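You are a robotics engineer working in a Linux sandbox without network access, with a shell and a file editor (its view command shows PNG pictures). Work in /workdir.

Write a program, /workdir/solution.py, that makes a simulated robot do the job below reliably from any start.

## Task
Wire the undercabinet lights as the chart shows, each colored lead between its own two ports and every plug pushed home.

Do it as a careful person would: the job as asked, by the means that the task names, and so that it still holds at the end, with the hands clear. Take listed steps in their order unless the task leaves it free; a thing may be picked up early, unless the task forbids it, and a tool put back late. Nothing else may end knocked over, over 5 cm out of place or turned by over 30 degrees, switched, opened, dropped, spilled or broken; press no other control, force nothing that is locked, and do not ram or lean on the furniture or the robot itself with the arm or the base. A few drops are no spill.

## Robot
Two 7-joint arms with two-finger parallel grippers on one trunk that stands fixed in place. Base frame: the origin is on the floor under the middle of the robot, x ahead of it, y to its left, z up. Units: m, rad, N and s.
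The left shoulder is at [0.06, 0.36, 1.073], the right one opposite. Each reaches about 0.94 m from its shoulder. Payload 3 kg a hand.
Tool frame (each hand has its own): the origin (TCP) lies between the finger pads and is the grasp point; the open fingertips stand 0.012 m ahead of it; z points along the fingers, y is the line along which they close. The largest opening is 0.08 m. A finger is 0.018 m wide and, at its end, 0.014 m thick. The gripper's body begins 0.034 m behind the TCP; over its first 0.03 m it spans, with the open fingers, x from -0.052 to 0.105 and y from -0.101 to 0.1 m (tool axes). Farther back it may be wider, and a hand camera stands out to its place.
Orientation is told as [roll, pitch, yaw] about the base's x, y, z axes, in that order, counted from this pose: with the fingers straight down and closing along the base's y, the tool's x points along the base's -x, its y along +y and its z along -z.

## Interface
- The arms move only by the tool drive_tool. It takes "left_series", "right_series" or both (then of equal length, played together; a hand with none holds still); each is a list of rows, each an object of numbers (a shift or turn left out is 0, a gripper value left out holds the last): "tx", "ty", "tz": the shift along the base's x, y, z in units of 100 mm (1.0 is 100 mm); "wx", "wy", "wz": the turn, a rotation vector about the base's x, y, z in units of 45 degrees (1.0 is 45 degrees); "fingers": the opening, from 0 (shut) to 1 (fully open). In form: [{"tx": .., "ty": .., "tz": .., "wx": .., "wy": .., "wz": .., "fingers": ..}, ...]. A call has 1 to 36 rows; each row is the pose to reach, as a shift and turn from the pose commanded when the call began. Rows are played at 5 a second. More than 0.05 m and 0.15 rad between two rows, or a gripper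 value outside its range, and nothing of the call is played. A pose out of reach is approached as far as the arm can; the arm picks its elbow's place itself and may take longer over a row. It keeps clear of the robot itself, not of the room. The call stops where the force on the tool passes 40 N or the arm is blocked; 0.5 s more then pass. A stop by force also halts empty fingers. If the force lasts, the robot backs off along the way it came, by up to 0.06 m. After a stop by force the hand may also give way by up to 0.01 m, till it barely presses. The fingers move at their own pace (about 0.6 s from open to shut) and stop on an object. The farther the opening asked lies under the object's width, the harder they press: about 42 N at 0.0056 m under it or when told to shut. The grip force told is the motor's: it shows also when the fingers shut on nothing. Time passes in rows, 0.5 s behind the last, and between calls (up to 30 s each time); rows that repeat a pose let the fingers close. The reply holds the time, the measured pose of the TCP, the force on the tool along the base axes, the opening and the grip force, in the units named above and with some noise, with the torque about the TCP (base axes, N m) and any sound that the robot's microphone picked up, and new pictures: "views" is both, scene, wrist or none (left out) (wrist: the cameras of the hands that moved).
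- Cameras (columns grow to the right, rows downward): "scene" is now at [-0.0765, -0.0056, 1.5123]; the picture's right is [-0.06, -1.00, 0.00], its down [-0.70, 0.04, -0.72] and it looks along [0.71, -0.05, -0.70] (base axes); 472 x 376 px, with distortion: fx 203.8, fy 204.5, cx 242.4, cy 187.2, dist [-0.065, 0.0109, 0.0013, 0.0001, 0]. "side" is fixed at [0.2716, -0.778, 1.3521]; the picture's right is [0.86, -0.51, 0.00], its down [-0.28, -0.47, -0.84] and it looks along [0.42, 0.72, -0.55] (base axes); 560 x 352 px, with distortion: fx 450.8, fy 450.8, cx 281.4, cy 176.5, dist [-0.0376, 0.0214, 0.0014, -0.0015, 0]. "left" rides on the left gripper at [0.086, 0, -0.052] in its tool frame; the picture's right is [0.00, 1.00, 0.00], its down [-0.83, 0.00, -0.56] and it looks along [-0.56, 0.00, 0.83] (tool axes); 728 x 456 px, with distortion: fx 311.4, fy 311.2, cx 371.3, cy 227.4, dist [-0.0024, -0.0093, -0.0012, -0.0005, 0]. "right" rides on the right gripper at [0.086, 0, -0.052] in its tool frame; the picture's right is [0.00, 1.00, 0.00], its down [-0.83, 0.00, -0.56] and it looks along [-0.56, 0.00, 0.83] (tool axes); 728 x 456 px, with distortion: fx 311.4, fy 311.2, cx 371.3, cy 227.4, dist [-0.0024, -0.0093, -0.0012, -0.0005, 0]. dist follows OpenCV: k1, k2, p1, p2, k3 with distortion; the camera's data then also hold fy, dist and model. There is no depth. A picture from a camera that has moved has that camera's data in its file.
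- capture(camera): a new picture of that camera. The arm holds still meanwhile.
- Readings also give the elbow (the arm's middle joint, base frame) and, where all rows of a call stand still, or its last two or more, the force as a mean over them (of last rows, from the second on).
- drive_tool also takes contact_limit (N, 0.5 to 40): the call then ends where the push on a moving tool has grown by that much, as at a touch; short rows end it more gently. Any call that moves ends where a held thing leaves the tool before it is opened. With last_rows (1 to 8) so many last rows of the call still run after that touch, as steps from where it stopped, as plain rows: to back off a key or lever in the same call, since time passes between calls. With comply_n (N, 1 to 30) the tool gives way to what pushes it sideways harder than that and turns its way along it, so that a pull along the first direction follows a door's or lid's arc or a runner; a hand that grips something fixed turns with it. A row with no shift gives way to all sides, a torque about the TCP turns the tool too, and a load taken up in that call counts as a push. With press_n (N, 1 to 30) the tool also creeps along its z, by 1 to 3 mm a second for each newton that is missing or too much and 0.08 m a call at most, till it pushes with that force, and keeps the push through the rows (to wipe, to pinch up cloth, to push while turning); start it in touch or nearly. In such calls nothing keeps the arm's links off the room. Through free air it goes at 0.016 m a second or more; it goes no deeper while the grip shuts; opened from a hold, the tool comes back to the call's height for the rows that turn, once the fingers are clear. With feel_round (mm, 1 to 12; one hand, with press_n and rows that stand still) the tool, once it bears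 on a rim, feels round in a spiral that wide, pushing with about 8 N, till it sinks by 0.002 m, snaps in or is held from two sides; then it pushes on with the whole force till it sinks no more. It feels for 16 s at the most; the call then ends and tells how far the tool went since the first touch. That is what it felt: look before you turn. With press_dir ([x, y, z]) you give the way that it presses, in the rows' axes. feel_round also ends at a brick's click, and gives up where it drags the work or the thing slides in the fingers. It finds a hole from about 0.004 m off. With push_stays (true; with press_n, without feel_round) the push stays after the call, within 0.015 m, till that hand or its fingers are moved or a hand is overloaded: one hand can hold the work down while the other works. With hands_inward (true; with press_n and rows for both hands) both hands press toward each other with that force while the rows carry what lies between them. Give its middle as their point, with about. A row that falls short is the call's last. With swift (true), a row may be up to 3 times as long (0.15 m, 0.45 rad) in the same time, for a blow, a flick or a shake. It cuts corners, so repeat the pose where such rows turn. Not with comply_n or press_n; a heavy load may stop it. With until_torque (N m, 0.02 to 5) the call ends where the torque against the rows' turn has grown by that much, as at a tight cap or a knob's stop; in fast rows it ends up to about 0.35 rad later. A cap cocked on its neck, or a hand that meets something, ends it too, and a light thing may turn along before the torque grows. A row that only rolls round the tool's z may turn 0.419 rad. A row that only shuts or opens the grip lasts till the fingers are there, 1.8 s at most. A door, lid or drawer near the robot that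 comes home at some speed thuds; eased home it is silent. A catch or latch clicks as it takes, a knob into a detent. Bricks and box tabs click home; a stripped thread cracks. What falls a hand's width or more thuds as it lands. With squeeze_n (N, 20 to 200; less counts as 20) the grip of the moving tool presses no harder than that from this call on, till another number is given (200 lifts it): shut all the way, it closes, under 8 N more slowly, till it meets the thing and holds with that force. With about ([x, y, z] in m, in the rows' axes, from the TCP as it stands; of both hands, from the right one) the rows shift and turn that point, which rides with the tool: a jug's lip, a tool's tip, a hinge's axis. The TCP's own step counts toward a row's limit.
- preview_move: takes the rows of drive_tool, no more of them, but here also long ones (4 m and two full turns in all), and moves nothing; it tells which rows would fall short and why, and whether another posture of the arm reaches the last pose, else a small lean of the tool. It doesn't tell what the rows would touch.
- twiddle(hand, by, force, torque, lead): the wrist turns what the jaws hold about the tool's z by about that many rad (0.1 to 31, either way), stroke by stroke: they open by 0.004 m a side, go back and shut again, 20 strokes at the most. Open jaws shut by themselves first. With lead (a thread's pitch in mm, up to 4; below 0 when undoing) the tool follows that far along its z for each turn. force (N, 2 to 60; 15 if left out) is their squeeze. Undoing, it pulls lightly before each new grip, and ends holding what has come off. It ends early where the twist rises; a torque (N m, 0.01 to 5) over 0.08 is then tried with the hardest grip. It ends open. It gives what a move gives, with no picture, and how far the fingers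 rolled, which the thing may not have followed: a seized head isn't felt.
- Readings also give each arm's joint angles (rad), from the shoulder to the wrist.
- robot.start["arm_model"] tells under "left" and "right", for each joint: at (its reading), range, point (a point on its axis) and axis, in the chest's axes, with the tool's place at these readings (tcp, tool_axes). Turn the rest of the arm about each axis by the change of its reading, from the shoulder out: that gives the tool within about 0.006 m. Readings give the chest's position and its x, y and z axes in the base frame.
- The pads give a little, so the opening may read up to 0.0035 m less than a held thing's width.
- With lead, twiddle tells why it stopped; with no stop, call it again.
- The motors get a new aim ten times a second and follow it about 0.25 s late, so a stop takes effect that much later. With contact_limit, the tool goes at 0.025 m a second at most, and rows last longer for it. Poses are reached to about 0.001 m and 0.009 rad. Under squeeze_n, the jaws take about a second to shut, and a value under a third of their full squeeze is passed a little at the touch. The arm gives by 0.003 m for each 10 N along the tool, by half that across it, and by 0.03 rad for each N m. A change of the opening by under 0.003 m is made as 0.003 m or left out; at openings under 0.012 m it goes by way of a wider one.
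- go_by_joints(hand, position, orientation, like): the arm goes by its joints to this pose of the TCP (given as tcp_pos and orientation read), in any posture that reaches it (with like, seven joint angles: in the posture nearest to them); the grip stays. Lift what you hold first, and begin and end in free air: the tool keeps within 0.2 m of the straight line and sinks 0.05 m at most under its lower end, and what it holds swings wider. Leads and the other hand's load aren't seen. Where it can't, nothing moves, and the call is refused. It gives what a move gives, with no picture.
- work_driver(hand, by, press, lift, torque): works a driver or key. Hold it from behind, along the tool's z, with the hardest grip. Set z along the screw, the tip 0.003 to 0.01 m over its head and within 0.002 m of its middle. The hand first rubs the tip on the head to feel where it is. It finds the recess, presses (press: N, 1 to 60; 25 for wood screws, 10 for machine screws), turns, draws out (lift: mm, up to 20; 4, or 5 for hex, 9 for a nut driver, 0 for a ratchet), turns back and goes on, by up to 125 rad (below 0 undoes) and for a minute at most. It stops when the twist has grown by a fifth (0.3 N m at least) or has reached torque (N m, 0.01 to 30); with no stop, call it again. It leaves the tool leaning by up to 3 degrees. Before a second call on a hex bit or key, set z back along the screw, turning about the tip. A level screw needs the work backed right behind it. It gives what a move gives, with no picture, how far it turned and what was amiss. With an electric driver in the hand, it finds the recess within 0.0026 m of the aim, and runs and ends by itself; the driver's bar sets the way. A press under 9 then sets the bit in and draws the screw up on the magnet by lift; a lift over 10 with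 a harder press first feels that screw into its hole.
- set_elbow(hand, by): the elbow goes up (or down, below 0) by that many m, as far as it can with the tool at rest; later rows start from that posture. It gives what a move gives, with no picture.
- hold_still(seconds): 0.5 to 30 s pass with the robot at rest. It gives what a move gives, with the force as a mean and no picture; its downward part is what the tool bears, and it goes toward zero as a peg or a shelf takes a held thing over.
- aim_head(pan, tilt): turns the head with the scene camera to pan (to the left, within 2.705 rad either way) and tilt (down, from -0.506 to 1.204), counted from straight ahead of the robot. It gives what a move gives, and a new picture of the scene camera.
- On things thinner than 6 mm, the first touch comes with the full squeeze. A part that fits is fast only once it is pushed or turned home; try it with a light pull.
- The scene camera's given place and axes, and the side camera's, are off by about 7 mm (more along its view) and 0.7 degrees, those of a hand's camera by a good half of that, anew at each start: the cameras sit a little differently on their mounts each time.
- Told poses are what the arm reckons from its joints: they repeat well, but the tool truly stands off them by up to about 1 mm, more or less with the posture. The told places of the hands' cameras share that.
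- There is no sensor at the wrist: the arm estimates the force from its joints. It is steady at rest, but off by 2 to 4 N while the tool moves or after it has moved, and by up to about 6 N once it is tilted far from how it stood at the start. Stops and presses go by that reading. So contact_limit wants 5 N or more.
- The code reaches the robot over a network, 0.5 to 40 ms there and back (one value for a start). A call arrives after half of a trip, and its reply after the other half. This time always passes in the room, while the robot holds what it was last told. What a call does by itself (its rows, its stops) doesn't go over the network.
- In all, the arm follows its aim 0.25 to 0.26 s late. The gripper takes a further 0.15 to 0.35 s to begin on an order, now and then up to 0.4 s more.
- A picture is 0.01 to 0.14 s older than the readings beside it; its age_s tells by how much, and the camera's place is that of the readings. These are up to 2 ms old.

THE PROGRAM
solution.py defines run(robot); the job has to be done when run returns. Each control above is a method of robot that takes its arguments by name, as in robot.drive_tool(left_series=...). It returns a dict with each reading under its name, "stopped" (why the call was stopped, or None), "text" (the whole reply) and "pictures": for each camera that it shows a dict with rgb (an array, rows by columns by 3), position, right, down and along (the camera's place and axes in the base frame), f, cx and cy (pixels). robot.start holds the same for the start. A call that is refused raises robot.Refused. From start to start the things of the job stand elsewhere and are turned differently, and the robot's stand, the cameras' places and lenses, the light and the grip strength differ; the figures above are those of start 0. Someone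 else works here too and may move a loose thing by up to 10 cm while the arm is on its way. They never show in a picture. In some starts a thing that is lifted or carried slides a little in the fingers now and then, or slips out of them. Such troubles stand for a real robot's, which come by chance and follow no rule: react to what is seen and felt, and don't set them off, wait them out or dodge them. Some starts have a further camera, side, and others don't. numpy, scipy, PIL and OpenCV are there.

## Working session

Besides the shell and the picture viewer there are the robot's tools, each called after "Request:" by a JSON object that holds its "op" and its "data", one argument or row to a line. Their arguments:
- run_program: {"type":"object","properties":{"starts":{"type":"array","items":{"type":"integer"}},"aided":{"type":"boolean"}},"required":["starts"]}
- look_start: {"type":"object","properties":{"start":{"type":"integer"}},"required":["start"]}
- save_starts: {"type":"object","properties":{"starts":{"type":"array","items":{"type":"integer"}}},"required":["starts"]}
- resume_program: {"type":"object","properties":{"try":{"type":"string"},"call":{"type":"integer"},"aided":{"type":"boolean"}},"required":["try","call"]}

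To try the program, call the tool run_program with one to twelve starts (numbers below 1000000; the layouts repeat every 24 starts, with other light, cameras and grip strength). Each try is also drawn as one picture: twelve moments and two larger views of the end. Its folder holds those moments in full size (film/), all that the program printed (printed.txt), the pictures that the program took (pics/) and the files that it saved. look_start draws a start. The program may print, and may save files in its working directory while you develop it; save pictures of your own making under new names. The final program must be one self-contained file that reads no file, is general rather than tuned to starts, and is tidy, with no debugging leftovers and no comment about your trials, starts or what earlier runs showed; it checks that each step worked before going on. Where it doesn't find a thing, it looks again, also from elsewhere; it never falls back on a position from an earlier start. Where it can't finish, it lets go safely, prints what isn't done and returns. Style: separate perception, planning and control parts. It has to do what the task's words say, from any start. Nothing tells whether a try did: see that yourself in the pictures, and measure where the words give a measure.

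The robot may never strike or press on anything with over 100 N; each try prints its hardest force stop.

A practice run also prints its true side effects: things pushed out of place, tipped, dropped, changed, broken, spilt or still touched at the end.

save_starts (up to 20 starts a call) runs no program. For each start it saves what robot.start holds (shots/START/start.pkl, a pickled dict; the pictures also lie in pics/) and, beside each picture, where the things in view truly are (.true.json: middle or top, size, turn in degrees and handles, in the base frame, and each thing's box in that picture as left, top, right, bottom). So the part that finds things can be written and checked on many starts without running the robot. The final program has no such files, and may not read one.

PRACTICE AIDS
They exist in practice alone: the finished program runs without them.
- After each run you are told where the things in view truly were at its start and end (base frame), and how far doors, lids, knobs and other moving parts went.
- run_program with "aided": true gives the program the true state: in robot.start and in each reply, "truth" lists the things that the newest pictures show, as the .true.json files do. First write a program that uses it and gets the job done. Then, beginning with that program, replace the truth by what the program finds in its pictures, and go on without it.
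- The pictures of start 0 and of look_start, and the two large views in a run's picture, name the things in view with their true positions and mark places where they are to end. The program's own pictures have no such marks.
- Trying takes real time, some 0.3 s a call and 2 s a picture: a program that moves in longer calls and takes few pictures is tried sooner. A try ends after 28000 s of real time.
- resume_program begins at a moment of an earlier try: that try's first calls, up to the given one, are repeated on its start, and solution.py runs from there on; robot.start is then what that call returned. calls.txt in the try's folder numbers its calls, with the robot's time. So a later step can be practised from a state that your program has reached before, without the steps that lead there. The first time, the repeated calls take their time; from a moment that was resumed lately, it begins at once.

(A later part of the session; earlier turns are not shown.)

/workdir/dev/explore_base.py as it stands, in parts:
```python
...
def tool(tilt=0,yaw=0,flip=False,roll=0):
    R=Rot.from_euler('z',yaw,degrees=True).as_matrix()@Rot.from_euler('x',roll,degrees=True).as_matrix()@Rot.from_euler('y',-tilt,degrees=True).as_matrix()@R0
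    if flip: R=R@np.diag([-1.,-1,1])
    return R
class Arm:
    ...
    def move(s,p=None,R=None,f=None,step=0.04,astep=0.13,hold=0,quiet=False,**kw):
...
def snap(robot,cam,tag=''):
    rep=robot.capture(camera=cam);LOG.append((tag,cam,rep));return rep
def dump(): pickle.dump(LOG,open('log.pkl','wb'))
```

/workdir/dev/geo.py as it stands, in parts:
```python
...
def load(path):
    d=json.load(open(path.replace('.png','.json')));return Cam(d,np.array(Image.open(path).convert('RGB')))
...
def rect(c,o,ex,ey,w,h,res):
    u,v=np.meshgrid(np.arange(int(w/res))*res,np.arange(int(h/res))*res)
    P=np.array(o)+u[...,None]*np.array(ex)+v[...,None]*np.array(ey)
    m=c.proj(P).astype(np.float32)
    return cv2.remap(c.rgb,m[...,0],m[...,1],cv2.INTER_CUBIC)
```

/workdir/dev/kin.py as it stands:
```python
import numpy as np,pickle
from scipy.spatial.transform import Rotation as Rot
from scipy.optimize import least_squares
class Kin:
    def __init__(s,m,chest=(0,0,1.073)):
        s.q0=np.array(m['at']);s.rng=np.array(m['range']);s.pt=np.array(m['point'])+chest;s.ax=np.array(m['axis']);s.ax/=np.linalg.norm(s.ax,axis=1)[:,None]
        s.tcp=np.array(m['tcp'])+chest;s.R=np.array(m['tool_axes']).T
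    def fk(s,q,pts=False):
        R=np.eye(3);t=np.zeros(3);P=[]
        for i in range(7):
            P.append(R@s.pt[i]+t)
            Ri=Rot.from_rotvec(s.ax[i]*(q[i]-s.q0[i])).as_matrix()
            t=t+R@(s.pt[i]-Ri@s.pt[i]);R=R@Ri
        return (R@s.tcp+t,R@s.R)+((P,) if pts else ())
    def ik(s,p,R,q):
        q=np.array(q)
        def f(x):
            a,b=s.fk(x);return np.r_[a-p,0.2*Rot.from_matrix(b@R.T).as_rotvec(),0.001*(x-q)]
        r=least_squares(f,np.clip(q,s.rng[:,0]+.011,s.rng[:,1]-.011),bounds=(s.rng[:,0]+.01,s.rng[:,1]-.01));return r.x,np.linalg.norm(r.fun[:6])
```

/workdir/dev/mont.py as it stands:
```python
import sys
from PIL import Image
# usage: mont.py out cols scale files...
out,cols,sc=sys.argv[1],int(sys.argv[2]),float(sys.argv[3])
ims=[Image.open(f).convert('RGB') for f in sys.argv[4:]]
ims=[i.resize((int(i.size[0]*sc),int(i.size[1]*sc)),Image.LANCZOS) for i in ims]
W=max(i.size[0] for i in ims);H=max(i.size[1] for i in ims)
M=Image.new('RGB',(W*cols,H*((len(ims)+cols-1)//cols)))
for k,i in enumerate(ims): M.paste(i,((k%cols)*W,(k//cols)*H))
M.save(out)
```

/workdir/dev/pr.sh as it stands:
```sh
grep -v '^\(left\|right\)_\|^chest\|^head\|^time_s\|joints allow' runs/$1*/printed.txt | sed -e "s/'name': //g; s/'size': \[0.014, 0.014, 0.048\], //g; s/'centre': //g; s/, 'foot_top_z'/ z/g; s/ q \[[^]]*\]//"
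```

Request:
{"op": "run_program", "data": {
  "starts": [0],
  "aided": true
}}

```text
start 0: the program ran to its end; ended at 193 s after 132 calls; force stops 2, the hardest at 47 N; side effects: none; picture: runs/005_start0/film.png
truly, at the start (base frame, m): yellow lead middle [0.532, 0.25, 0.74]; yellow plug middle [0.628, 0.228, 0.747], turned -119.0 degrees; yellow plug middle [0.601, 0.179, 0.747], turned -119.0 degrees; red lead middle [0.562, 0.1, 0.742]; red plug middle [0.658, 0.127, 0.747], turned -91.0 degrees; red plug middle [0.657, 0.071, 0.747], turned -91.0 degrees; blue lead middle [0.663, -0.023, 0.743]; blue plug middle [0.752, 0.021, 0.747], turned -80.0 degrees; blue plug middle [0.762, -0.034, 0.747], turned -80.0 degrees; black lead middle [0.659, -0.168, 0.743]; black plug middle [0.743, -0.115, 0.747], turned -74.0 degrees; black plug middle [0.758, -0.169, 0.747], turned -74.0 degrees; white lead middle [0.688, -0.334, 0.743]; white plug middle [0.75, -0.252, 0.747], turned -58.0 degrees; white plug middle [0.779, -0.299, 0.747], turned -58.0 degrees; green lead middle [0.534, -0.309, 0.741]
truly, at the end (base frame, m): yellow lead middle [0.693, 0.1, 0.757]; yellow plug middle [0.786, 0.155, 0.775], turned -90.0 degrees; yellow plug middle [0.786, 0.045, 0.775], turned -90.0 degrees; red lead middle [0.694, 0.158, 0.756]; red plug middle [0.786, 0.225, 0.775], turned -90.0 degrees; red plug middle [0.786, 0.09, 0.775], turned -90.0 degrees; blue lead middle [0.684, -0.131, 0.75]; blue plug middle [0.746, -0.007, 0.747], turned -38.0 degrees; blue plug middle [0.785, -0.198, 0.773], turned -92.0 degrees; black lead middle [0.659, -0.168, 0.743]; black plug middle [0.743, -0.115, 0.747], turned -74.0 degrees; black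 plug middle [0.758, -0.169, 0.747], turned -74.0 degrees; white lead middle [0.693, -0.328, 0.746]; white plug middle [0.771, -0.259, 0.747], turned -68.0 degrees; white plug middle [0.779, -0.299, 0.747], turned -58.0 degrees; green lead middle [0.534, -0.309, 0.741]
29.1 q [0.016, 0.881, -0.028, 1.55, 0.066, 0.546, -0.058] stop None
['time_s: 169.9', 'stops so far: 2, the hardest at 47 N'] [{'name': 'white plug', 'centre': [0.75, -0.252, 0.747], 'size': [0.014, 0.014, 0.048], 'yaw': -58.0, 'tilt': 90, 'foot_top_z': [0.74, 0.754]}, {'name': 'white plug', 'centre': [0.779, -0.299, 0.747], 'size': [0.014, 0.014, 0.048], 'yaw': -58.0, 'tilt': 90, 'foot_top_z': [0.74, 0.754]}]
right t 170.6 err [-0.1 -1.8  0.3] aerr [ 0.7 -0.2  0.3] p [0.7892, -0.3658, 0.7838] F [-8.8, -2.6, 3.9] w 0.0 28.5 q [0.014, 0.876, -0.026, 1.566, 0.066, 0.524, -0.061] stop None
right t 172.2 err [-0.2 -2.   0.3] aerr [ 0.7 -0.2  0.3] p [0.7891, -0.366, 0.7838] F [-2.0, -2.5, 1.6] w 0.024 0.1 q [0.016, 0.874, -0.028, 1.566, 0.066, 0.524, -0.059] stop None
white [{'name': 'white plug', 'centre': [0.75, -0.252, 0.747], 'size': [0.014, 0.014, 0.048], 'yaw': -58.0, 'tilt': 90, 'foot_top_z': [0.74, 0.754]}, {'name': 'white plug', 'centre': [0.779, -0.299, 0.747], 'size': [0.014, 0.014, 0.048], 'yaw': -58.0, 'tilt': 90, 'foot_top_z': [0.74, 0.754]}]
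right t 179.3 err [ 4.2 -2.1  8. ] aerr [-0.6 -1.5 -0.2] p [0.7542, -0.2541, 0.7635] F [-4.0, -3.6, 14.3] w 0.03 0.1 q [0.066, 0.853, 0.086, 1.686, -0.007, 0.422, -0.436] stop None
right t 180.4 err [ 3.9 -2.3  8.1] aerr [-0.5 -1.6  0.2] p [0.7539, -0.2543, 0.7636] F [-3.3, -4.6, 14.4] w 0.0127 42.3 q [0.063, 0.852, 0.089, 1.689, -0.007, 0.417, -0.442] stop None
right t 184.5 err [ 1.9 -1.9  0.8] aerr [ 0.6 -0.5  0.5] p [0.7719, -0.2909, 0.7843] F [-0.8, -1.1, 1.6] w 0.0127 42.0 q [0.162, 0.838, -0.07, 1.642, 0.089, 0.48, 0.037] stop None
right t 187.8 err [-5.6 -0.9  1.3] aerr [0.6 0.7 0.5] p [0.7894, -0.2899, 0.7848] F [-29.2, -2.4, 9.4] w 0.0127 42.0 q [0.155, 0.89, -0.068, 1.531, 0.087, 0.56, 0.04] stop None
['time_s: 187.8', 'stops so far: 2, the hardest at 47 N'] [{'name': 'white plug', 'centre': [0.777, -0.289, 0.771], 'size': [0.014, 0.014, 0.048], 'yaw': -90.0, 'tilt': 78, 'foot_top_z': [0.759, 0.783]}, {'name': 'white plug', 'centre': [0.779, -0.299, 0.747], 'size': [0.014, 0.014, 0.048], 'yaw': -58.0, 'tilt': 90, 'foot_top_z': [0.74, 0.754]}]
right t 188.6 err [-0.2 -1.   1.1] aerr [ 0.7 -0.   0.6] p [0.7892, -0.29, 0.7846] F [-12.1, -1.8, 3.4] w 0.0127 41.4 q [0.155, 0.885, -0.068, 1.546, 0.087, 0.539, 0.037] stop None
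right t 190.1 err [-0.2 -1.1  1.1] aerr [ 0.7 -0.   0.6] p [0.7892, -0.2901, 0.7846] F [-2.4, -2.8, 1.2] w 0.0238 0.2 q [0.155, 0.885, -0.068, 1.546, 0.087, 0.538, 0.037] stop None
```

```bash
cd /workdir; bash dev/pr.sh 005 | sed -e "s/'[a-z]* plug', //g; s/aerr [^]]*]//" | cut -c1-175; P=runs/005_start0/pics; python3 dev/mont.py v/a.png 3 0.7 $(ls $P/*.png | tail -n +6 )
```

```text
red [{[0.658, 0.127, 0.747], 'yaw': -91.0, 'tilt': 90 z: [0.74, 0.754]}, {[0.657, 0.071, 0.747], 'yaw': -91.0, 'tilt': 90 z: [0.74, 0.754]}]
left t 7.6 err [ 0.2  0.3 -0.2]  p [0.6582, 0.1273, 0.7553] F [0.0, 1.0, 0.9] w 0.0302 0.1 stop None
left t 8.8 err [ 0.3 -0.6 -0.1]  p [0.6583, 0.1264, 0.7554] F [1.0, 1.0, 0.7] w 0.0132 41.6 stop None
left t 13.2 err [-0.5  0.1 -0.4]  p [0.7695, 0.2251, 0.7831] F [1.7, 2.3, -0.7] w 0.0132 41.9 stop None
left t 16.5 err [-9.   0.6 -0.3]  p [0.786, 0.2256, 0.7832] F [-29.6, 6.8, 7.8] w 0.0132 41.8 stop None
['time_s: 16.5', 'heard: snap'] [{[0.786, 0.225, 0.775], 'yaw': -90.0, 'tilt': 90 z: [0.768, 0.782]}, {[0.665, 0.076, 0.747], 'yaw': -146.0, 'tilt': 90 z: [0.74, 0.754]}]
left t 17.3 err [-0.1  0.6 -0.4]  p [0.7859, 0.2256, 0.7831] F [0.7, 4.6, -1.3] w 0.0132 41.8 stop None
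left t 18.4 err [ 0.1 -0.2 -0.3]  p [0.7861, 0.2248, 0.7832] F [1.4, 1.8, -1.0] w 0.0243 0.1 stop None
red [{[0.786, 0.225, 0.775], 'yaw': -90.0, 'tilt': 90 z: [0.768, 0.782]}, {[0.665, 0.076, 0.747], 'yaw': -146.0, 'tilt': 90 z: [0.74, 0.754]}]
left t 25.8 err [-0.2 -0.6  0. ]  p [0.6648, 0.0754, 0.7555] F [1.1, 1.7, -1.1] w 0.0302 0.1 stop None
left t 27.2 err [-0.2 -0.6  0.1]  p [0.6648, 0.0754, 0.7556] F [1.0, 1.7, -1.2] w 0.013 41.9 stop None
left t 31.8 err [-0.2 -0.5 -0.6]  p [0.7698, 0.0895, 0.7829] F [-0.1, 1.1, 2.6] w 0.013 41.7 stop None
left t 35.1 err [-7.8  0.6  0.2]  p [0.7872, 0.0906, 0.7837] F [-27.7, 9.6, 7.0] w 0.013 42.1 stop None
['time_s: 35.1', 'heard: snap'] [{[0.786, 0.225, 0.775], 'yaw': -90.0, 'tilt': 90 z: [0.768, 0.782]}, {[0.786, 0.09, 0.775], 'yaw': -90.0, 'tilt': 89 z: [0.768, 0.782]}]
left t 35.9 err [-0.1  0.6  0. ]  p [0.7871, 0.0906, 0.7835] F [-1.3, 5.3, -1.6] w 0.013 42.3 stop None
left t 37.0 err [-0.2 -0.4 -0.3]  p [0.787, 0.0896, 0.7832] F [-0.6, 3.0, 0.5] w 0.024 0.1 stop None
yellow [{[0.628, 0.228, 0.747], 'yaw': -119.0, 'tilt': 90 z: [0.74, 0.754]}, {[0.604, 0.178, 0.747], 'yaw': -118.0, 'tilt': 90 z: [0.74, 0.754]}]
left t 43.8 err [-0.3  0.3 -0.1]  p [0.6037, 0.1783, 0.7554] F [1.5, 2.1, 1.0] w 0.03 0.1 stop None
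left t 45.1 err [-0.2  0.3  0. ]  p [0.6038, 0.1783, 0.7555] F [1.6, 2.1, 0.8] w 0.013 42.0 stop None
left t 50.2 err [-0.8 -0.4  0.1]  p [0.7692, 0.0446, 0.7836] F [0.0, 2.4, -0.2] w 0.013 42.1 stop None
left t 53.5 err [-9.4  0.5  0. ]  p [0.7856, 0.0455, 0.7835] F [-32.0, 11.7, 9.6] w 0.013 41.7 stop None
['time_s: 53.5', 'heard: snap'] [{[0.644, 0.219, 0.747], 'yaw': -10.0, 'tilt': 90 z: [0.74, 0.754]}, {[0.786, 0.045, 0.775], 'yaw': -90.0, 'tilt': 90 z: [0.768, 0.782]}]
left t 54.3 err [-0.1  0.6 -0.2]  p [0.7855, 0.0456, 0.7833] F [-1.5, 6.0, 1.3] w 0.013 42.0 stop None
left t 55.4 err [-0.1 -0.6  0. ]  p [0.7855, 0.0444, 0.7835] F [2.0, 2.3, 0.9] w 0.024 0.1 stop None
yellow [{[0.644, 0.219, 0.747], 'yaw': -10.0, 'tilt': 90 z: [0.74, 0.754]}, {[0.786, 0.045, 0.775], 'yaw': -90.0, 'tilt': 91 z: [0.767, 0.782]}]
left t 63.3 err [ 0.3 -0.1  1.5]  p [0.6443, 0.2189, 0.757] F [-0.3, 2.8, 4.7] w 0.03 0.1 stop None
left t 64.5 err [ 0.9 -0.4  1.7]  p [0.6449, 0.2186, 0.7572] F [2.5, 2.7, 7.4] w 0.013 42.5 stop None
left t 69.7 err [-0.3  0.4 -0.2]  p [0.7697, 0.1554, 0.7833] F [1.9, 2.2, -0.3] w 0.013 42.4 stop None
left t 73.0 err [-9.9  0.6  1.6]  p [0.7851, 0.1556, 0.7851] F [-34.5, 10.4, 13.2] w 0.013 41.8 stop None
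['time_s: 73.0', 'heard: snap'] [{[0.786, 0.155, 0.775], 'yaw': -90.0, 'tilt': 90 z: [0.768, 0.782]}, {[0.786, 0.045, 0.775], 'yaw': -90.0, 'tilt': 91 z: [0.767, 0.782]}]
left t 73.8 err [-0.3  0.7  1.3]  p [0.7848, 0.1557, 0.7848] F [-3.0, 4.9, 3.7] w 0.013 42.3 stop None
left t 75.3 err [-0.4  0.7  1.2]  p [0.7847, 0.1557, 0.7847] F [0.1, 2.4, 0.2] w 0.024 0.2 stop None
blue [{[0.752, 0.021, 0.747], 'yaw': -80.0, 'tilt': 90 z: [0.74, 0.754]}, {[0.762, -0.034, 0.747], 'yaw': -80.0, 'tilt': 90 z: [0.74, 0.754]}]
right t 84.3 err [-0.6  0.3 -0.4]  p [0.7614, -0.0337, 0.7551] F [-1.2, -2.7, 2.7] w 0.03 0.0 stop None
right t 85.5 err [-0.2  0.2 -0.1]  p [0.7618, -0.0338, 0.7554] F [-1.9, -2.2, 2.3] w 0.0132 42.4 stop None
right t 90.3 err [-0.3  0.4  0. ]  p [0.7697, -0.1986, 0.7835] F [-0.9, -4.7, 2.5] w 0.0132 42.0 stop None
right t 93.7 err [-8.9  0.5 -0.2]  p [0.7861, -0.1985, 0.7833] F [-34.0, -5.3, 10.7] w 0.0132 41.7 stop None
['time_s: 93.7', 'heard: snap'] [{[0.746, -0.007, 0.747], 'yaw': -38.0, 'tilt': 90 z: [0.74, 0.754]}, {[0.786, -0.198, 0.775], 'yaw': -90.0, 'tilt': 90 z: [0.768, 0.782]}]
right t 94.4 err [-0.1  0.4 -0.3]  p [0.786, -0.1986, 0.7832] F [-1.2, -2.2, 3.9] w 0.0132 42.3 stop None
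right t 95.6 err [ 0.   0.4 -0.3]  p [0.7861, -0.1986, 0.7832] F [-0.5, -2.7, 4.1] w 0.0243 0.0 stop None
blue [{[0.746, -0.007, 0.747], 'yaw': -38.0, 'tilt': 90 z: [0.74, 0.754]}, {[0.786, -0.198, 0.775], 'yaw': -90.0, 'tilt': 90 z: [0.768, 0.782]}]
right t 102.9 err [ 4.9  0.1 18.2]  p [0.7509, -0.0069, 0.7737] F [-9.7, -5.4, 28.2] w 0.0302 0.0 stop None
right t 104.0 err [ 4.9  0.  18.1]  p [0.7509, -0.007, 0.7736] F [-10.2, -7.4, 27.9] w 0.0 31.1 stop None
right t 108.5 err [ 0.2  0.3 -0.5]  p [0.7702, -0.0787, 0.783] F [-0.1, -2.2, 2.4] w 0.0 31.4 stop None
right t 111.8 err [-5.6  0.2  0.7]  p [0.7894, -0.0788, 0.7842] F [-24.5, -6.1, 7.7] w 0.0 31.1 stop None
['time_s: 111.8'] [{[0.746, -0.007, 0.747], 'yaw': -38.0, 'tilt': 90 z: [0.74, 0.754]}, {[0.786, -0.198, 0.775], 'yaw': -90.0, 'tilt': 90 z: [0.768, 0.782]}]
right t 112.6 err [-0.2  0.3  0.6]  p [0.7892, -0.0787, 0.7841] F [-4.9, -3.0, 2.8] w 0.0 30.8 stop None
right t 113.9 err [-0.2  0.1 -0.7]  p [0.7892, -0.0789, 0.7828] F [-2.0, -2.9, 1.6] w 0.024 0.0 stop None
black [{[0.743, -0.115, 0.747], 'yaw': -74.0, 'tilt': 90 z: [0.74, 0.754]}, {[0.758, -0.169, 0.747], 'yaw': -74.0, 'tilt': 90 z: [0.74, 0.754]}]
left t 123.5 err [-5.2  5.8 48. ]  p [0.7378, -0.1092, 0.8035] F [1.4, 1.0, -2.4] w 0.03 0.0 stop None
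left t 124.6 err [-5.5  4.8 49.4]  p [0.7375, -0.1102, 0.8049] F [0.8, 1.0, -0.2] w 0.0 32.2 stop None
left t 128.8 err [-5.6  5.4 49.1]  p [0.7644, 0.0054, 0.8326] F [-0.4, 2.3, 0.7] w 0.0 32.0 stop None
left t 132.2 err [-4.7  4.6 49. ]  p [0.7903, 0.0046, 0.8325] F [0.4, 0.6, 1.0] w 0.0 32.1 stop None
['time_s: 132.2'] [{[0.743, -0.115, 0.747], 'yaw': -74.0, 'tilt': 90 z: [0.74, 0.754]}, {[0.758, -0.169, 0.747], 'yaw': -74.0, 'tilt': 90 z: [0.74, 0.754]}]
left t 132.9 err [-5.4  5.  49. ]  p [0.7849, 0.005, 0.8325] F [1.8, 2.6, -0.1] w 0.0 32.7 stop None
left t 134.1 err [-5.5  5.  48.8]  p [0.7848, 0.005, 0.8323] F [2.0, 2.5, -0.6] w 0.024 0.1 stop None
black [{[0.743, -0.115, 0.747], 'yaw': -74.0, 'tilt': 90 z: [0.74, 0.754]}, {[0.758, -0.169, 0.747], 'yaw': -74.0, 'tilt': 90 z: [0.74, 0.754]}]
right t 144.4 err [ 0.8  0.2 34.2]  p [0.7588, -0.1688, 0.7897] F [-4.9, -2.9, 4.5] w 0.0297 0.0 stop stopped in row 5 (right hand): the force on the tool passed its limit at 
right t 145.5 err [-0.3  0.2 -1.9]  p [0.7585, -0.1686, 0.7878] F [-0.4, -4.1, 0.8] w 0.0 32.6 stop None
right t 148.8 err [-0.1 -0.3 -1.3]  p [0.7699, -0.1543, 0.7822] F [-2.0, -2.7, 2.1] w 0.0 32.5 stop None
right t 152.1 err [-5.4  0.1 -1.6]  p [0.7896, -0.1539, 0.7819] F [-21.7, -3.9, 8.0] w 0.0 32.6 stop None
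['time_s: 152.1', 'stops so far: 1, the hardest at 47 N'] [{[0.743, -0.115, 0.747], 'yaw': -74.0, 'tilt': 90 z: [0.74, 0.754]}, {[0.758, -0.169, 0.747], 'yaw': -74.0, 'tilt': 
right t 152.8 err [-0.2  0.  -1.7]  p [0.7894, -0.154, 0.7818] F [-2.4, -1.9, 1.5] w 0.0 32.2 stop None
right t 154.0 err [-0.3  0.  -1.7]  p [0.7893, -0.154, 0.7818] F [-2.3, -1.3, 2.0] w 0.024 0.1 stop None
white [{[0.75, -0.252, 0.747], 'yaw': -58.0, 'tilt': 90 z: [0.74, 0.754]}, {[0.779, -0.299, 0.747], 'yaw': -58.0, 'tilt': 90 z: [0.74, 0.754]}]
right t 161.5 err [-0.4  2.  26.3]  p [0.7786, -0.297, 0.7818] F [-4.4, -2.8, 1.3] w 0.0297 0.1 stop stopped in row 5 (right hand): the force on the tool passed its limit at 4
right t 162.7 err [ 1.9 -1.8  0.4]  p [0.7805, -0.2988, 0.7822] F [-1.4, -4.5, 0.1] w 0.0 29.4 stop None
right t 166.5 err [ 1.5 -1.9  0.9]  p [0.7715, -0.3659, 0.7844] F [-0.9, -3.1, -0.1] w 0.0 29.0 stop None
right t 169.9 err [-5.7 -1.8  0.5]  p [0.7893, -0.3658, 0.784] F [-28.9, -4.3, 9.5] w 0.0 29.1 stop None
['time_s: 169.9', 'stops so far: 2, the hardest at 47 N'] [{[0.75, -0.252, 0.747], 'yaw': -58.0, 'tilt': 90 z: [0.74, 0.754]}, {[0.779, -0.299, 0.747], 'yaw': -58.0, 'tilt': 9
right t 170.6 err [-0.1 -1.8  0.3]  p [0.7892, -0.3658, 0.7838] F [-8.8, -2.6, 3.9] w 0.0 28.5 stop None
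right t 172.2 err [-0.2 -2.   0.3]  p [0.7891, -0.366, 0.7838] F [-2.0, -2.5, 1.6] w 0.024 0.1 stop None
white [{[0.75, -0.252, 0.747], 'yaw': -58.0, 'tilt': 90 z: [0.74, 0.754]}, {[0.779, -0.299, 0.747], 'yaw': -58.0, 'tilt': 90 z: [0.74, 0.754]}]
right t 179.3 err [ 4.2 -2.1  8. ]  p [0.7542, -0.2541, 0.7635] F [-4.0, -3.6, 14.3] w 0.03 0.1 stop None
right t 180.4 err [ 3.9 -2.3  8.1]  p [0.7539, -0.2543, 0.7636] F [-3.3, -4.6, 14.4] w 0.0127 42.3 stop None
right t 184.5 err [ 1.9 -1.9  0.8]  p [0.7719, -0.2909, 0.7843] F [-0.8, -1.1, 1.6] w 0.0127 42.0 stop None
right t 187.8 err [-5.6 -0.9  1.3]  p [0.7894, -0.2899, 0.7848] F [-29.2, -2.4, 9.4] w 0.0127 42.0 stop None
['time_s: 187.8', 'stops so far: 2, the hardest at 47 N'] [{[0.777, -0.289, 0.771], 'yaw': -90.0, 'tilt': 78 z: [0.759, 0.783]}, {[0.779, -0.299, 0.747], 'yaw': -58.0, 'tilt':
right t 188.6 err [-0.2 -1.   1.1]  p [0.7892, -0.29, 0.7846] F [-12.1, -1.8, 3.4] w 0.0127 41.4 stop None
right t 190.1 err [-0.2 -1.1  1.1]  p [0.7892, -0.2901, 0.7846] F [-2.4, -2.8, 1.2] w 0.0238 0.2 stop None
```

View /workdir/v/a.png

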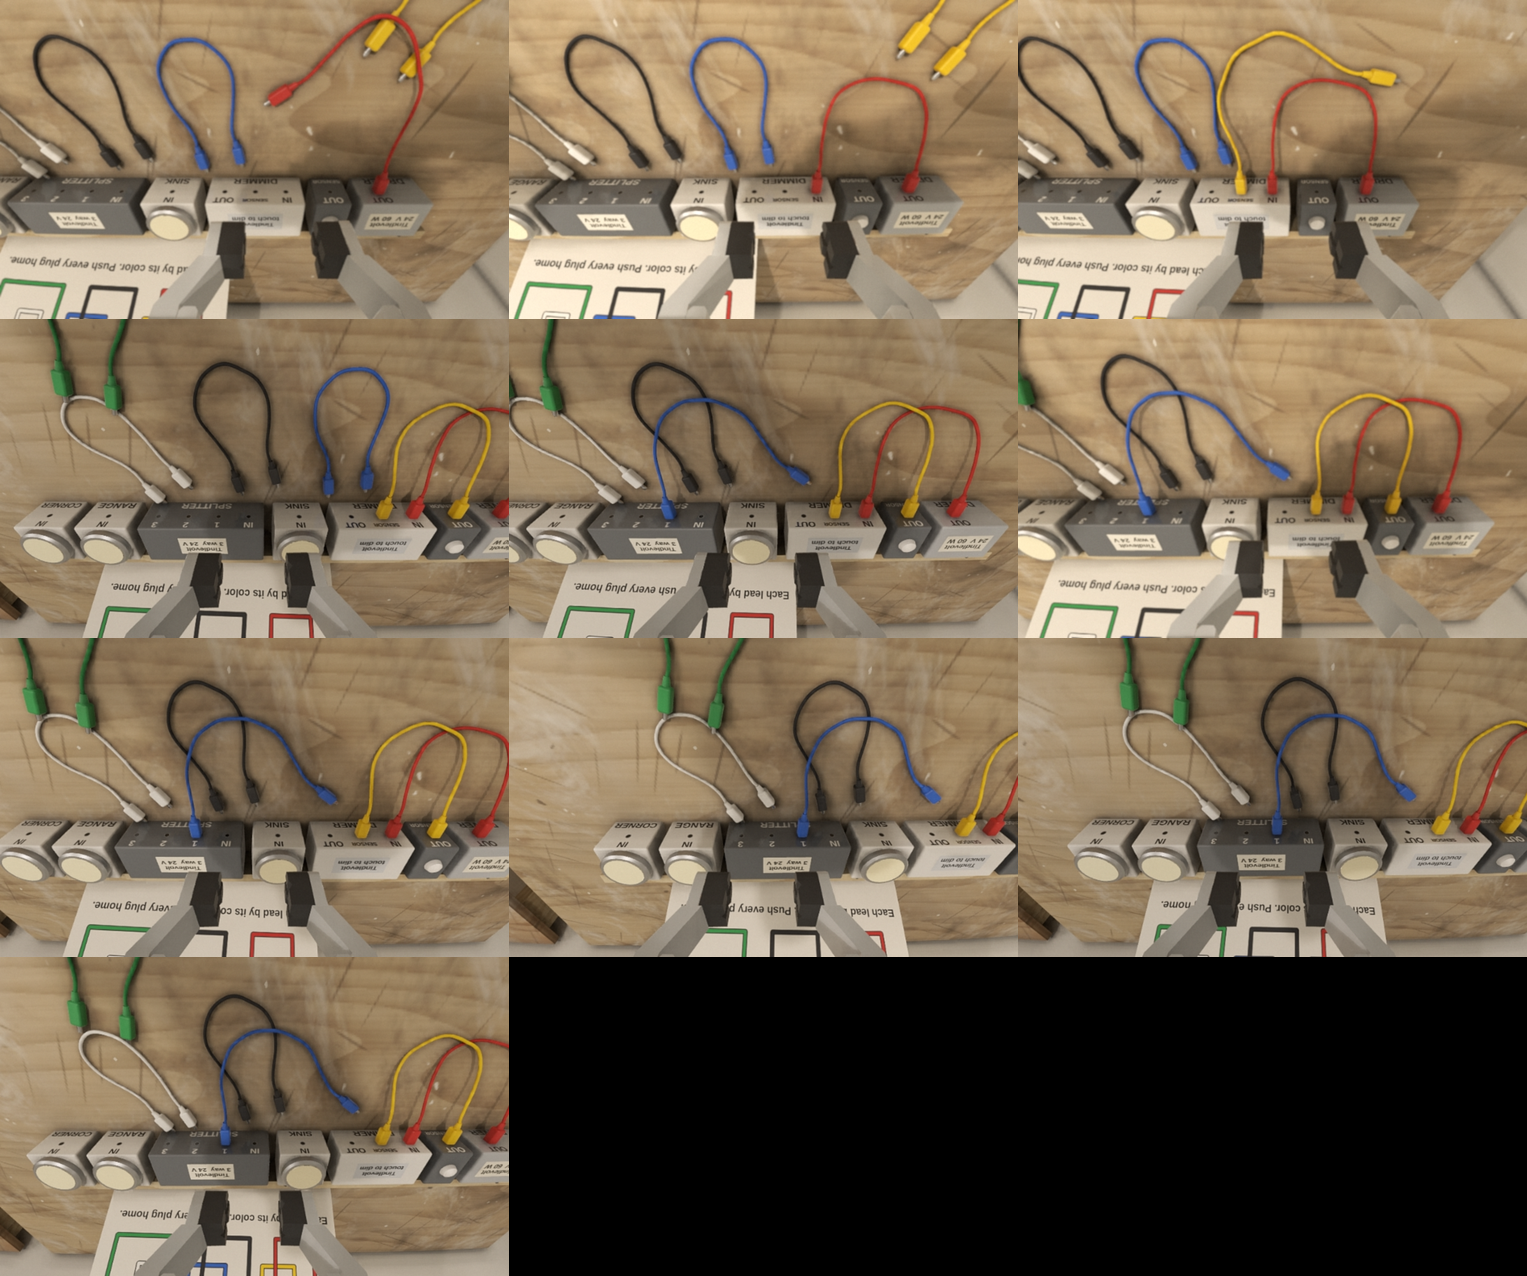

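```bash
cd /workdir; cat dev/explore_base.py - > solution.py <<'E'
def run(robot):
    L=Arm(robot,'left');R=Arm(robot,'right')
    L.move([0.55,0.40,1.05])
    for p,t,y,r in [([0.60,-0.25,0.97],0,0,0),([0.74,-0.25,0.95],-20,0,0),([0.68,-0.15,0.93],15,35,0),([0.68,-0.35,0.93],15,-35,0),([0.70,-0.25,0.88],25,0,0),([0.68,-0.18,0.93],5,0,-25),([0.68,-0.32,0.93],5,0,25),([0.72,-0.25,0.84],10,0,0)]:
        R.move(p,tool(t,y,roll=r),hold=1);snap(robot,'right','cal')
    R.move([0.55,-0.40,1.05],tool())
    for p,t,y,r in [([0.60,0.1,0.97],0,0,0),([0.74,0.1,0.95],-20,0,0),([0.68,0.2,0.93],15,35,0),([0.68,0.0,0.93],15,-35,0),([0.70,0.1,0.88],25,0,0),([0.68,0.17,0.93],5,0,-25),([0.68,0.03,0.93],5,0,25),([0.72,0.1,0.84],10,0,0)]:
        L.move(p,tool(t,y,roll=r),hold=1);snap(robot,'left','cal')
    L.move([0.55,0.3,1.0],tool())
    L.move([0.55,0.10,1.06],tool(60,-90))
    R.move([0.55,-0.10,0.98],tool(),f=0.024,hold=3);snap(robot,'left','hand')
    R.move([0.55,-0.10,0.98],tool(0,90),hold=3);snap(robot,'left','hand')
    R.move([0.55,-0.10,0.98],tool(0,45),hold=3);snap(robot,'left','hand')
    R.move([0.55,-0.10,0.98],tool(0,-45),hold=3);snap(robot,'left','hand')
    R.move([0.55,-0.10,0.98],tool(0,-90),hold=3);snap(robot,'left','hand')
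    R.move([0.55,-0.10,1.04],tool(0,0),hold=3);snap(robot,'left','hand')
    dump()
E
```

```text
(no output)
```

Request:
{"op": "run_program", "data": {
  "starts": [0]
}}

```text
start 0: the program ran to its end; ended at 63 s after 48 calls; force stops 0; side effects: none; picture: runs/006_start0/film.png
truly, at the start (base frame, m): yellow lead middle [0.532, 0.25, 0.74]; yellow plug middle [0.628, 0.228, 0.747], turned -119.0 degrees; yellow plug middle [0.601, 0.179, 0.747], turned -119.0 degrees; red lead middle [0.562, 0.1, 0.742]; red plug middle [0.658, 0.127, 0.747], turned -91.0 degrees; red plug middle [0.657, 0.071, 0.747], turned -91.0 degrees; blue lead middle [0.663, -0.023, 0.743]; blue plug middle [0.752, 0.021, 0.747], turned -80.0 degrees; blue plug middle [0.762, -0.034, 0.747], turned -80.0 degrees; black lead middle [0.659, -0.168, 0.743]; black plug middle [0.743, -0.115, 0.747], turned -74.0 degrees; black plug middle [0.758, -0.169, 0.747], turned -74.0 degrees; white lead middle [0.688, -0.334, 0.743]; white plug middle [0.75, -0.252, 0.747], turned -58.0 degrees; white plug middle [0.779, -0.299, 0.747], turned -58.0 degrees; green lead middle [0.534, -0.309, 0.741]
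truly, at the end (base frame, m): yellow lead middle [0.532, 0.25, 0.74]; yellow plug middle [0.628, 0.228, 0.747], turned -119.0 degrees; yellow plug middle [0.601, 0.179, 0.747], turned -119.0 degrees; red lead middle [0.562, 0.1, 0.742]; red plug middle [0.658, 0.127, 0.747], turned -91.0 degrees; red plug middle [0.657, 0.071, 0.747], turned -91.0 degrees; blue lead middle [0.663, -0.023, 0.743]; blue plug middle [0.752, 0.021, 0.747], turned -80.0 degrees; blue plug middle [0.762, -0.034, 0.747], turned -80.0 degrees; black lead middle [0.659, -0.168, 0.743]; black plug middle [0.743, -0.115, 0.747], turned -74.0 degrees; black plug middle [0.758, -0.169, 0.747], turned -74.0 degrees; white lead middle [0.688, -0.334, 0.743]; white plug middle [0.75, -0.252, 0.747], turned -58.0 degrees; white plug middle [0.779, -0.299, 0.747], turned -58.0 degrees; green lead middle [0.534, -0.309, 0.741]
.555, -0.007, 1.787, 0.365] stop None
left t 27.0 err [-0.1 -0.6  0.4] aerr [ 0.  -0.  -0.2] p [0.6799, 0.1994, 0.9304] F [1.5, 0.7, -0.5] w 0.0799 0.1 q [0.393, 0.38, -0.117, 1.986, -0.272, 0.63, 1.105] stop None
left t 29.8 err [-0.5 -0.   0.1] aerr [-0.2  0.1 -0.1] p [0.6795, -0.0, 0.9301] F [0.0, 1.5, -0.3] w 0.0799 0.0 q [0.264, 0.571, 0.29, 1.74, -0.213, 0.599, 0.037] stop None
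left t 31.6 err [-0.4 -0.2  0.2] aerr [-0.2 -0.1  0.2] p [0.6996, 0.0998, 0.8802] F [0.8, 0.3, -1.2] w 0.0799 0.0 q [0.508, 0.559, -0.14, 1.944, -0.379, 0.253, 0.756] stop None
left t 33.4 err [0.  0.3 0.2] aerr [-0.2 -0.2 -0. ] p [0.68, 0.1703, 0.9302] F [-0.5, 1.4, -0.9] w 0.0799 0.1 q [-0.278, 0.463, 0.55, 1.976, 0.312, 0.602, -0.024] stop None
left t 35.6 err [-0.5 -0.6  0.3] aerr [-0.1 -0.  -0.1] p [0.6795, 0.0294, 0.9303] F [1.8, 3.2, -1.0] w 0.0799 0.1 q [0.501, 0.733, 0.127, 1.351, -0.515, 1.286, 0.785] stop None
left t 37.2 err [-0.1  0.  -0.1] aerr [ 0.  -0.   0.2] p [0.7199, 0.1, 0.8399] F [0.3, 2.0, -0.1] w 0.0799 0.0 q [0.19, 0.73, 0.216, 1.677, -0.358, 0.609, 0.623] stop None
left t 40.1 err [ 0.6 -0.5 -0.1] aerr [-0.2 -0.2 -0. ] p [0.5506, 0.2995, 0.9999] F [1.5, 2.1, 0.0] w 0.0799 0.0 q [-0.206, -0.073, 0.326, 2.349, 0.035, 0.859, 0.096] stop None
left t 43.7 err [ 0.2 -1.3  0.1] aerr [ 0.1 -0.3  0. ] p [0.5502, 0.0987, 1.0601] F [0.1, -1.3, -0.3] w 0.0799 0.1 q [0.11, -0.002, 0.14, 2.274, 1.288, 1.061, -2.136] stop None
right t 46.4 err [ 0.1  0.  -0.4] aerr [ 0.1  0.1 -0. ] p [0.5501, -0.1, 0.9796] F [-1.0, -3.4, 4.4] w 0.0243 0.1 q [0.394, 0.131, 0.094, 2.154, -0.012, 0.859, 0.496] stop None
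right t 50.2 err [0.1 0.1 0. ] aerr [0.3 0.2 0. ] p [0.5501, -0.0999, 0.98] F [0.1, -3.4, 3.2] w 0.0243 0.1 q [0.29, 0.133, 0.199, 2.154, -0.028, 0.859, -1.065] stop None
right t 52.8 err [0.1 0.1 0.1] aerr [ 0.   0.2 -0.2] p [0.5501, -0.0999, 0.9801] F [0.6, -3.3, 0.6] w 0.0243 0.0 q [0.335, 0.133, 0.154, 2.152, -0.026, 0.862, -0.276] stop None
right t 56.6 err [ 0.  -0.2 -0.5] aerr [ 0.2 -0.  -0.2] p [0.55, -0.1002, 0.9795] F [-0.4, -2.6, 2.9] w 0.0243 0.1 q [0.422, 0.129, 0.066, 2.157, -0.009, 0.855, 1.283] stop None
right t 59.2 err [-0.1 -0.3 -0.2] aerr [0.  0.  0.1] p [0.5499, -0.1003, 0.9798] F [-0.3, -2.0, 2.1] w 0.0243 0.0 q [0.466, 0.129, 0.023, 2.157, -0.005, 0.857, 2.059] stop None
right t 63.0 err [ 0.3 -0.1 -0.4] aerr [-0.1 -0.1 -0.2] p [0.5503, -0.1001, 1.0396] F [-1.4, -1.5, 0.8] w 0.0243 0.1 q [0.394, 0.052, 0.094, 2.087, -0.009, 1.002, 0.497] stop None
```

```bash
cd /workdir; bash dev/pr.sh 006 | cut -c1-150; P=runs/006_start0/pics; python3 dev/mont.py v/a.png 3 0.7 $(ls $P/*.png | tail -n 6 )
```

```text
left t 1.8 err [-0.4 -0.4 -0.4] aerr [-0.2 -0.1 -0.1] p [0.5496, 0.3996, 1.0496] F [1.1, 2.1, 1.1] w 0.0799 0.0 stop None
right t 3.5 err [-0.1  0.2 -0.8] aerr [0.  0.1 0. ] p [0.5999, -0.2498, 0.9692] F [-0.6, -1.9, 1.8] w 0.0799 0.0 stop None
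right t 5.3 err [ 0.7 -0.5  0.3] aerr [ 0.2 -0.1  0. ] p [0.7407, -0.2505, 0.9503] F [0.8, -2.2, 2.9] w 0.0799 0.0 stop None
right t 7.5 err [-0.2  0.1  0.2] aerr [-0.1 -0.1 -0.1] p [0.6798, -0.1499, 0.9302] F [-1.5, -2.8, 1.1] w 0.0799 0.0 stop None
right t 10.3 err [-0.1 -0.2  0. ] aerr [-0.1  0.2 -0.1] p [0.6799, -0.3502, 0.93] F [0.1, -1.3, 0.9] w 0.0799 0.0 stop None
right t 12.1 err [ 0.3  0.3 -0.1] aerr [-0.  -0.2 -0.2] p [0.7003, -0.2497, 0.8799] F [-1.6, -3.6, 1.8] w 0.0799 0.0 stop None
right t 13.9 err [-0.2  0.   0. ] aerr [-0.  -0.2 -0.1] p [0.6798, -0.18, 0.93] F [2.1, -3.8, 2.7] w 0.0799 0.1 stop None
right t 16.2 err [0.2 0.1 0.1] aerr [0.  0.1 0.1] p [0.6802, -0.3199, 0.9301] F [-1.9, -4.4, 3.4] w 0.0799 0.1 stop None
right t 17.9 err [0.6 0.1 0.7] aerr [-0.1 -0.2  0.1] p [0.7206, -0.2499, 0.8407] F [-0.4, -1.6, 0.3] w 0.0799 0.0 stop None
right t 20.1 err [-0.2  0.4 -1.2] aerr [ 0.1 -0.4  0.2] p [0.5498, -0.3996, 1.0488] F [1.5, -1.2, 2.0] w 0.0799 0.0 stop None
left t 22.6 err [ 0.2 -0.6 -0.1] aerr [0.  0.  0.1] p [0.6002, 0.0994, 0.9699] F [0.1, 0.5, 0.2] w 0.0799 0.1 stop None
left t 24.6 err [ 0.5 -0.1 -0.4] aerr [-0.  -0.  -0.1] p [0.7405, 0.0999, 0.9496] F [0.1, 4.1, -0.5] w 0.0799 0.0 stop None
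left t 27.0 err [-0.1 -0.6  0.4] aerr [ 0.  -0.  -0.2] p [0.6799, 0.1994, 0.9304] F [1.5, 0.7, -0.5] w 0.0799 0.1 stop None
left t 29.8 err [-0.5 -0.   0.1] aerr [-0.2  0.1 -0.1] p [0.6795, -0.0, 0.9301] F [0.0, 1.5, -0.3] w 0.0799 0.0 stop None
left t 31.6 err [-0.4 -0.2  0.2] aerr [-0.2 -0.1  0.2] p [0.6996, 0.0998, 0.8802] F [0.8, 0.3, -1.2] w 0.0799 0.0 stop None
left t 33.4 err [0.  0.3 0.2] aerr [-0.2 -0.2 -0. ] p [0.68, 0.1703, 0.9302] F [-0.5, 1.4, -0.9] w 0.0799 0.1 stop None
left t 35.6 err [-0.5 -0.6  0.3] aerr [-0.1 -0.  -0.1] p [0.6795, 0.0294, 0.9303] F [1.8, 3.2, -1.0] w 0.0799 0.1 stop None
left t 37.2 err [-0.1  0.  -0.1] aerr [ 0.  -0.   0.2] p [0.7199, 0.1, 0.8399] F [0.3, 2.0, -0.1] w 0.0799 0.0 stop None
left t 40.1 err [ 0.6 -0.5 -0.1] aerr [-0.2 -0.2 -0. ] p [0.5506, 0.2995, 0.9999] F [1.5, 2.1, 0.0] w 0.0799 0.0 stop None
left t 43.7 err [ 0.2 -1.3  0.1] aerr [ 0.1 -0.3  0. ] p [0.5502, 0.0987, 1.0601] F [0.1, -1.3, -0.3] w 0.0799 0.1 stop None
right t 46.4 err [ 0.1  0.  -0.4] aerr [ 0.1  0.1 -0. ] p [0.5501, -0.1, 0.9796] F [-1.0, -3.4, 4.4] w 0.0243 0.1 stop None
right t 50.2 err [0.1 0.1 0. ] aerr [0.3 0.2 0. ] p [0.5501, -0.0999, 0.98] F [0.1, -3.4, 3.2] w 0.0243 0.1 stop None
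right t 52.8 err [0.1 0.1 0.1] aerr [ 0.   0.2 -0.2] p [0.5501, -0.0999, 0.9801] F [0.6, -3.3, 0.6] w 0.0243 0.0 stop None
right t 56.6 err [ 0.  -0.2 -0.5] aerr [ 0.2 -0.  -0.2] p [0.55, -0.1002, 0.9795] F [-0.4, -2.6, 2.9] w 0.0243 0.1 stop None
right t 59.2 err [-0.1 -0.3 -0.2] aerr [0.  0.  0.1] p [0.5499, -0.1003, 0.9798] F [-0.3, -2.0, 2.1] w 0.0243 0.0 stop None
right t 63.0 err [ 0.3 -0.1 -0.4] aerr [-0.1 -0.1 -0.2] p [0.5503, -0.1001, 1.0396] F [-1.4, -1.5, 0.8] w 0.0243 0.1 stop None
```

View /workdir/v/a.png

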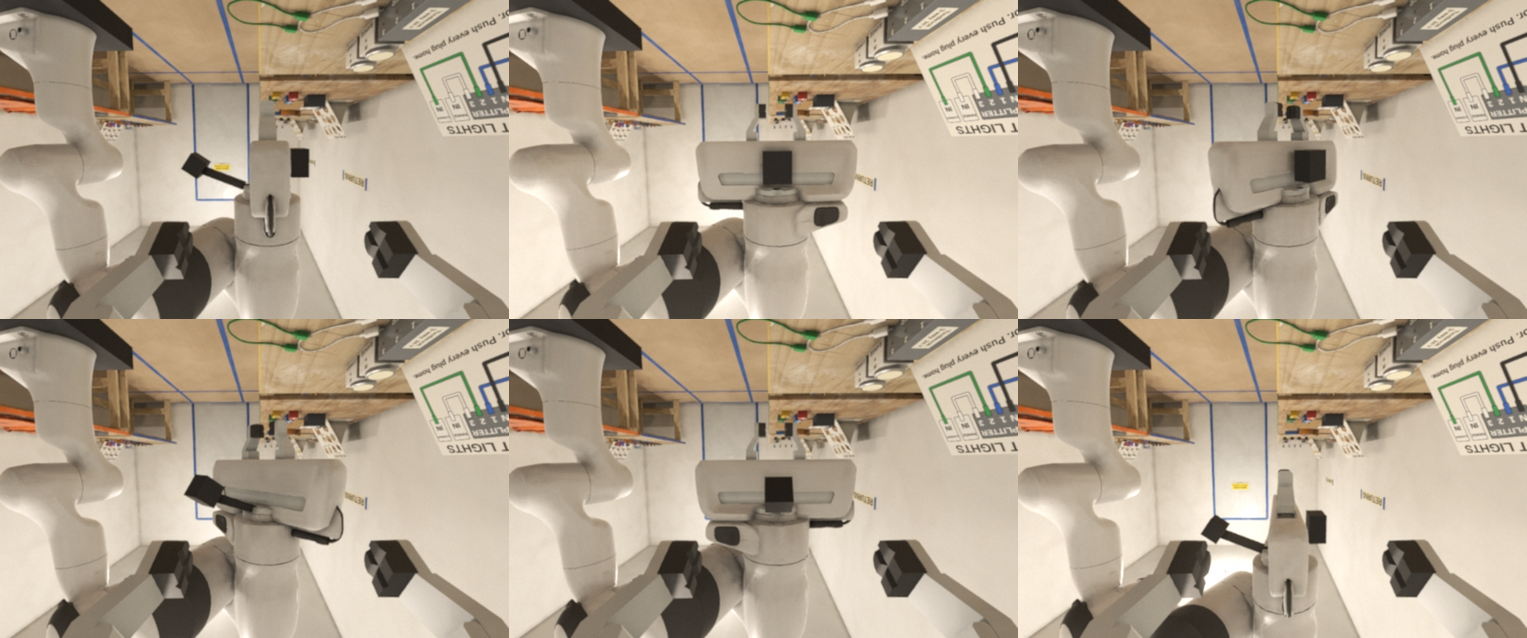

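```bash
cd /workdir; stat -c '%y %n' runs/*/film.png runs/*/solution.py runs/006*/pics/0[0-2]*png dev/pr.sh dev/kin.py | cut -c12-19,36-; cd dev; python3 - <<'E'
from geo import *
import glob
fs=sorted(glob.glob('../runs/006_start0/pics/*.png'))[-6:]
ims=[]
for f,z,w in ((fs[0],0.98,0.24),(fs[5],1.04,0.24),(fs[1],0.98,0.24),(fs[4],0.98,0.24)):
    c=load(f);im=rect(c,(0.55-w/2,-0.1,z+0.13),(1,0,0),(0,0,-1),w,0.16,0.0003).copy()
    for k in range(0,25):
        x=int(k*0.01/0.0003);cv2.line(im,(x,0),(x,1000),(255,0,0) if k==12 else (0,160,255),1)
    for k in range(0,17):
        x=int(k*0.01/0.0003);cv2.line(im,(0,x),(1000,x),(255,0,0) if k==13 else (0,160,255),1)
    im=(0.6*rect(c,(0.55-w/2,-0.1,z+0.13),(1,0,0),(0,0,-1),w,0.16,0.0003)+0.4*im).astype(np.uint8)
    ims.append(im)
Image.fromarray(np.vstack([np.hstack(ims[:2]),np.hstack(ims[2:])])).save('../v/a.png')
E
```

```text
00:00:00 runs/003_start0/film.png
00:00:00 runs/004_start0/film.png
00:00:00 runs/005_start0/film.png
00:00:00 runs/006_start0/film.png
09:44:42 runs/003_start0/solution.py
09:47:51 runs/004_start0/solution.py
09:53:39 runs/005_start0/solution.py
10:14:26 runs/006_start0/solution.py
00:00:00 runs/006_start0/pics/000_left.png
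00:00:00 runs/006_start0/pics/000_right.png
00:00:00 runs/006_start0/pics/000_scene.png
00:00:00 runs/006_start0/pics/000_side.png
00:00:00 runs/006_start0/pics/003_right.png
00:00:00 runs/006_start0/pics/006_right.png
00:00:00 runs/006_start0/pics/008_right.png
00:00:00 runs/006_start0/pics/010_right.png
00:00:00 runs/006_start0/pics/013_right.png
00:00:00 runs/006_start0/pics/015_right.png
00:00:00 runs/006_start0/pics/018_right.png
00:00:00 runs/006_start0/pics/020_right.png
00:00:00 runs/006_start0/pics/024_left.png
00:00:00 runs/006_start0/pics/026_left.png
00:00:00 runs/006_start0/pics/028_left.png
09:52:01 dev/pr.sh
09:46:41 dev/kin.py
```

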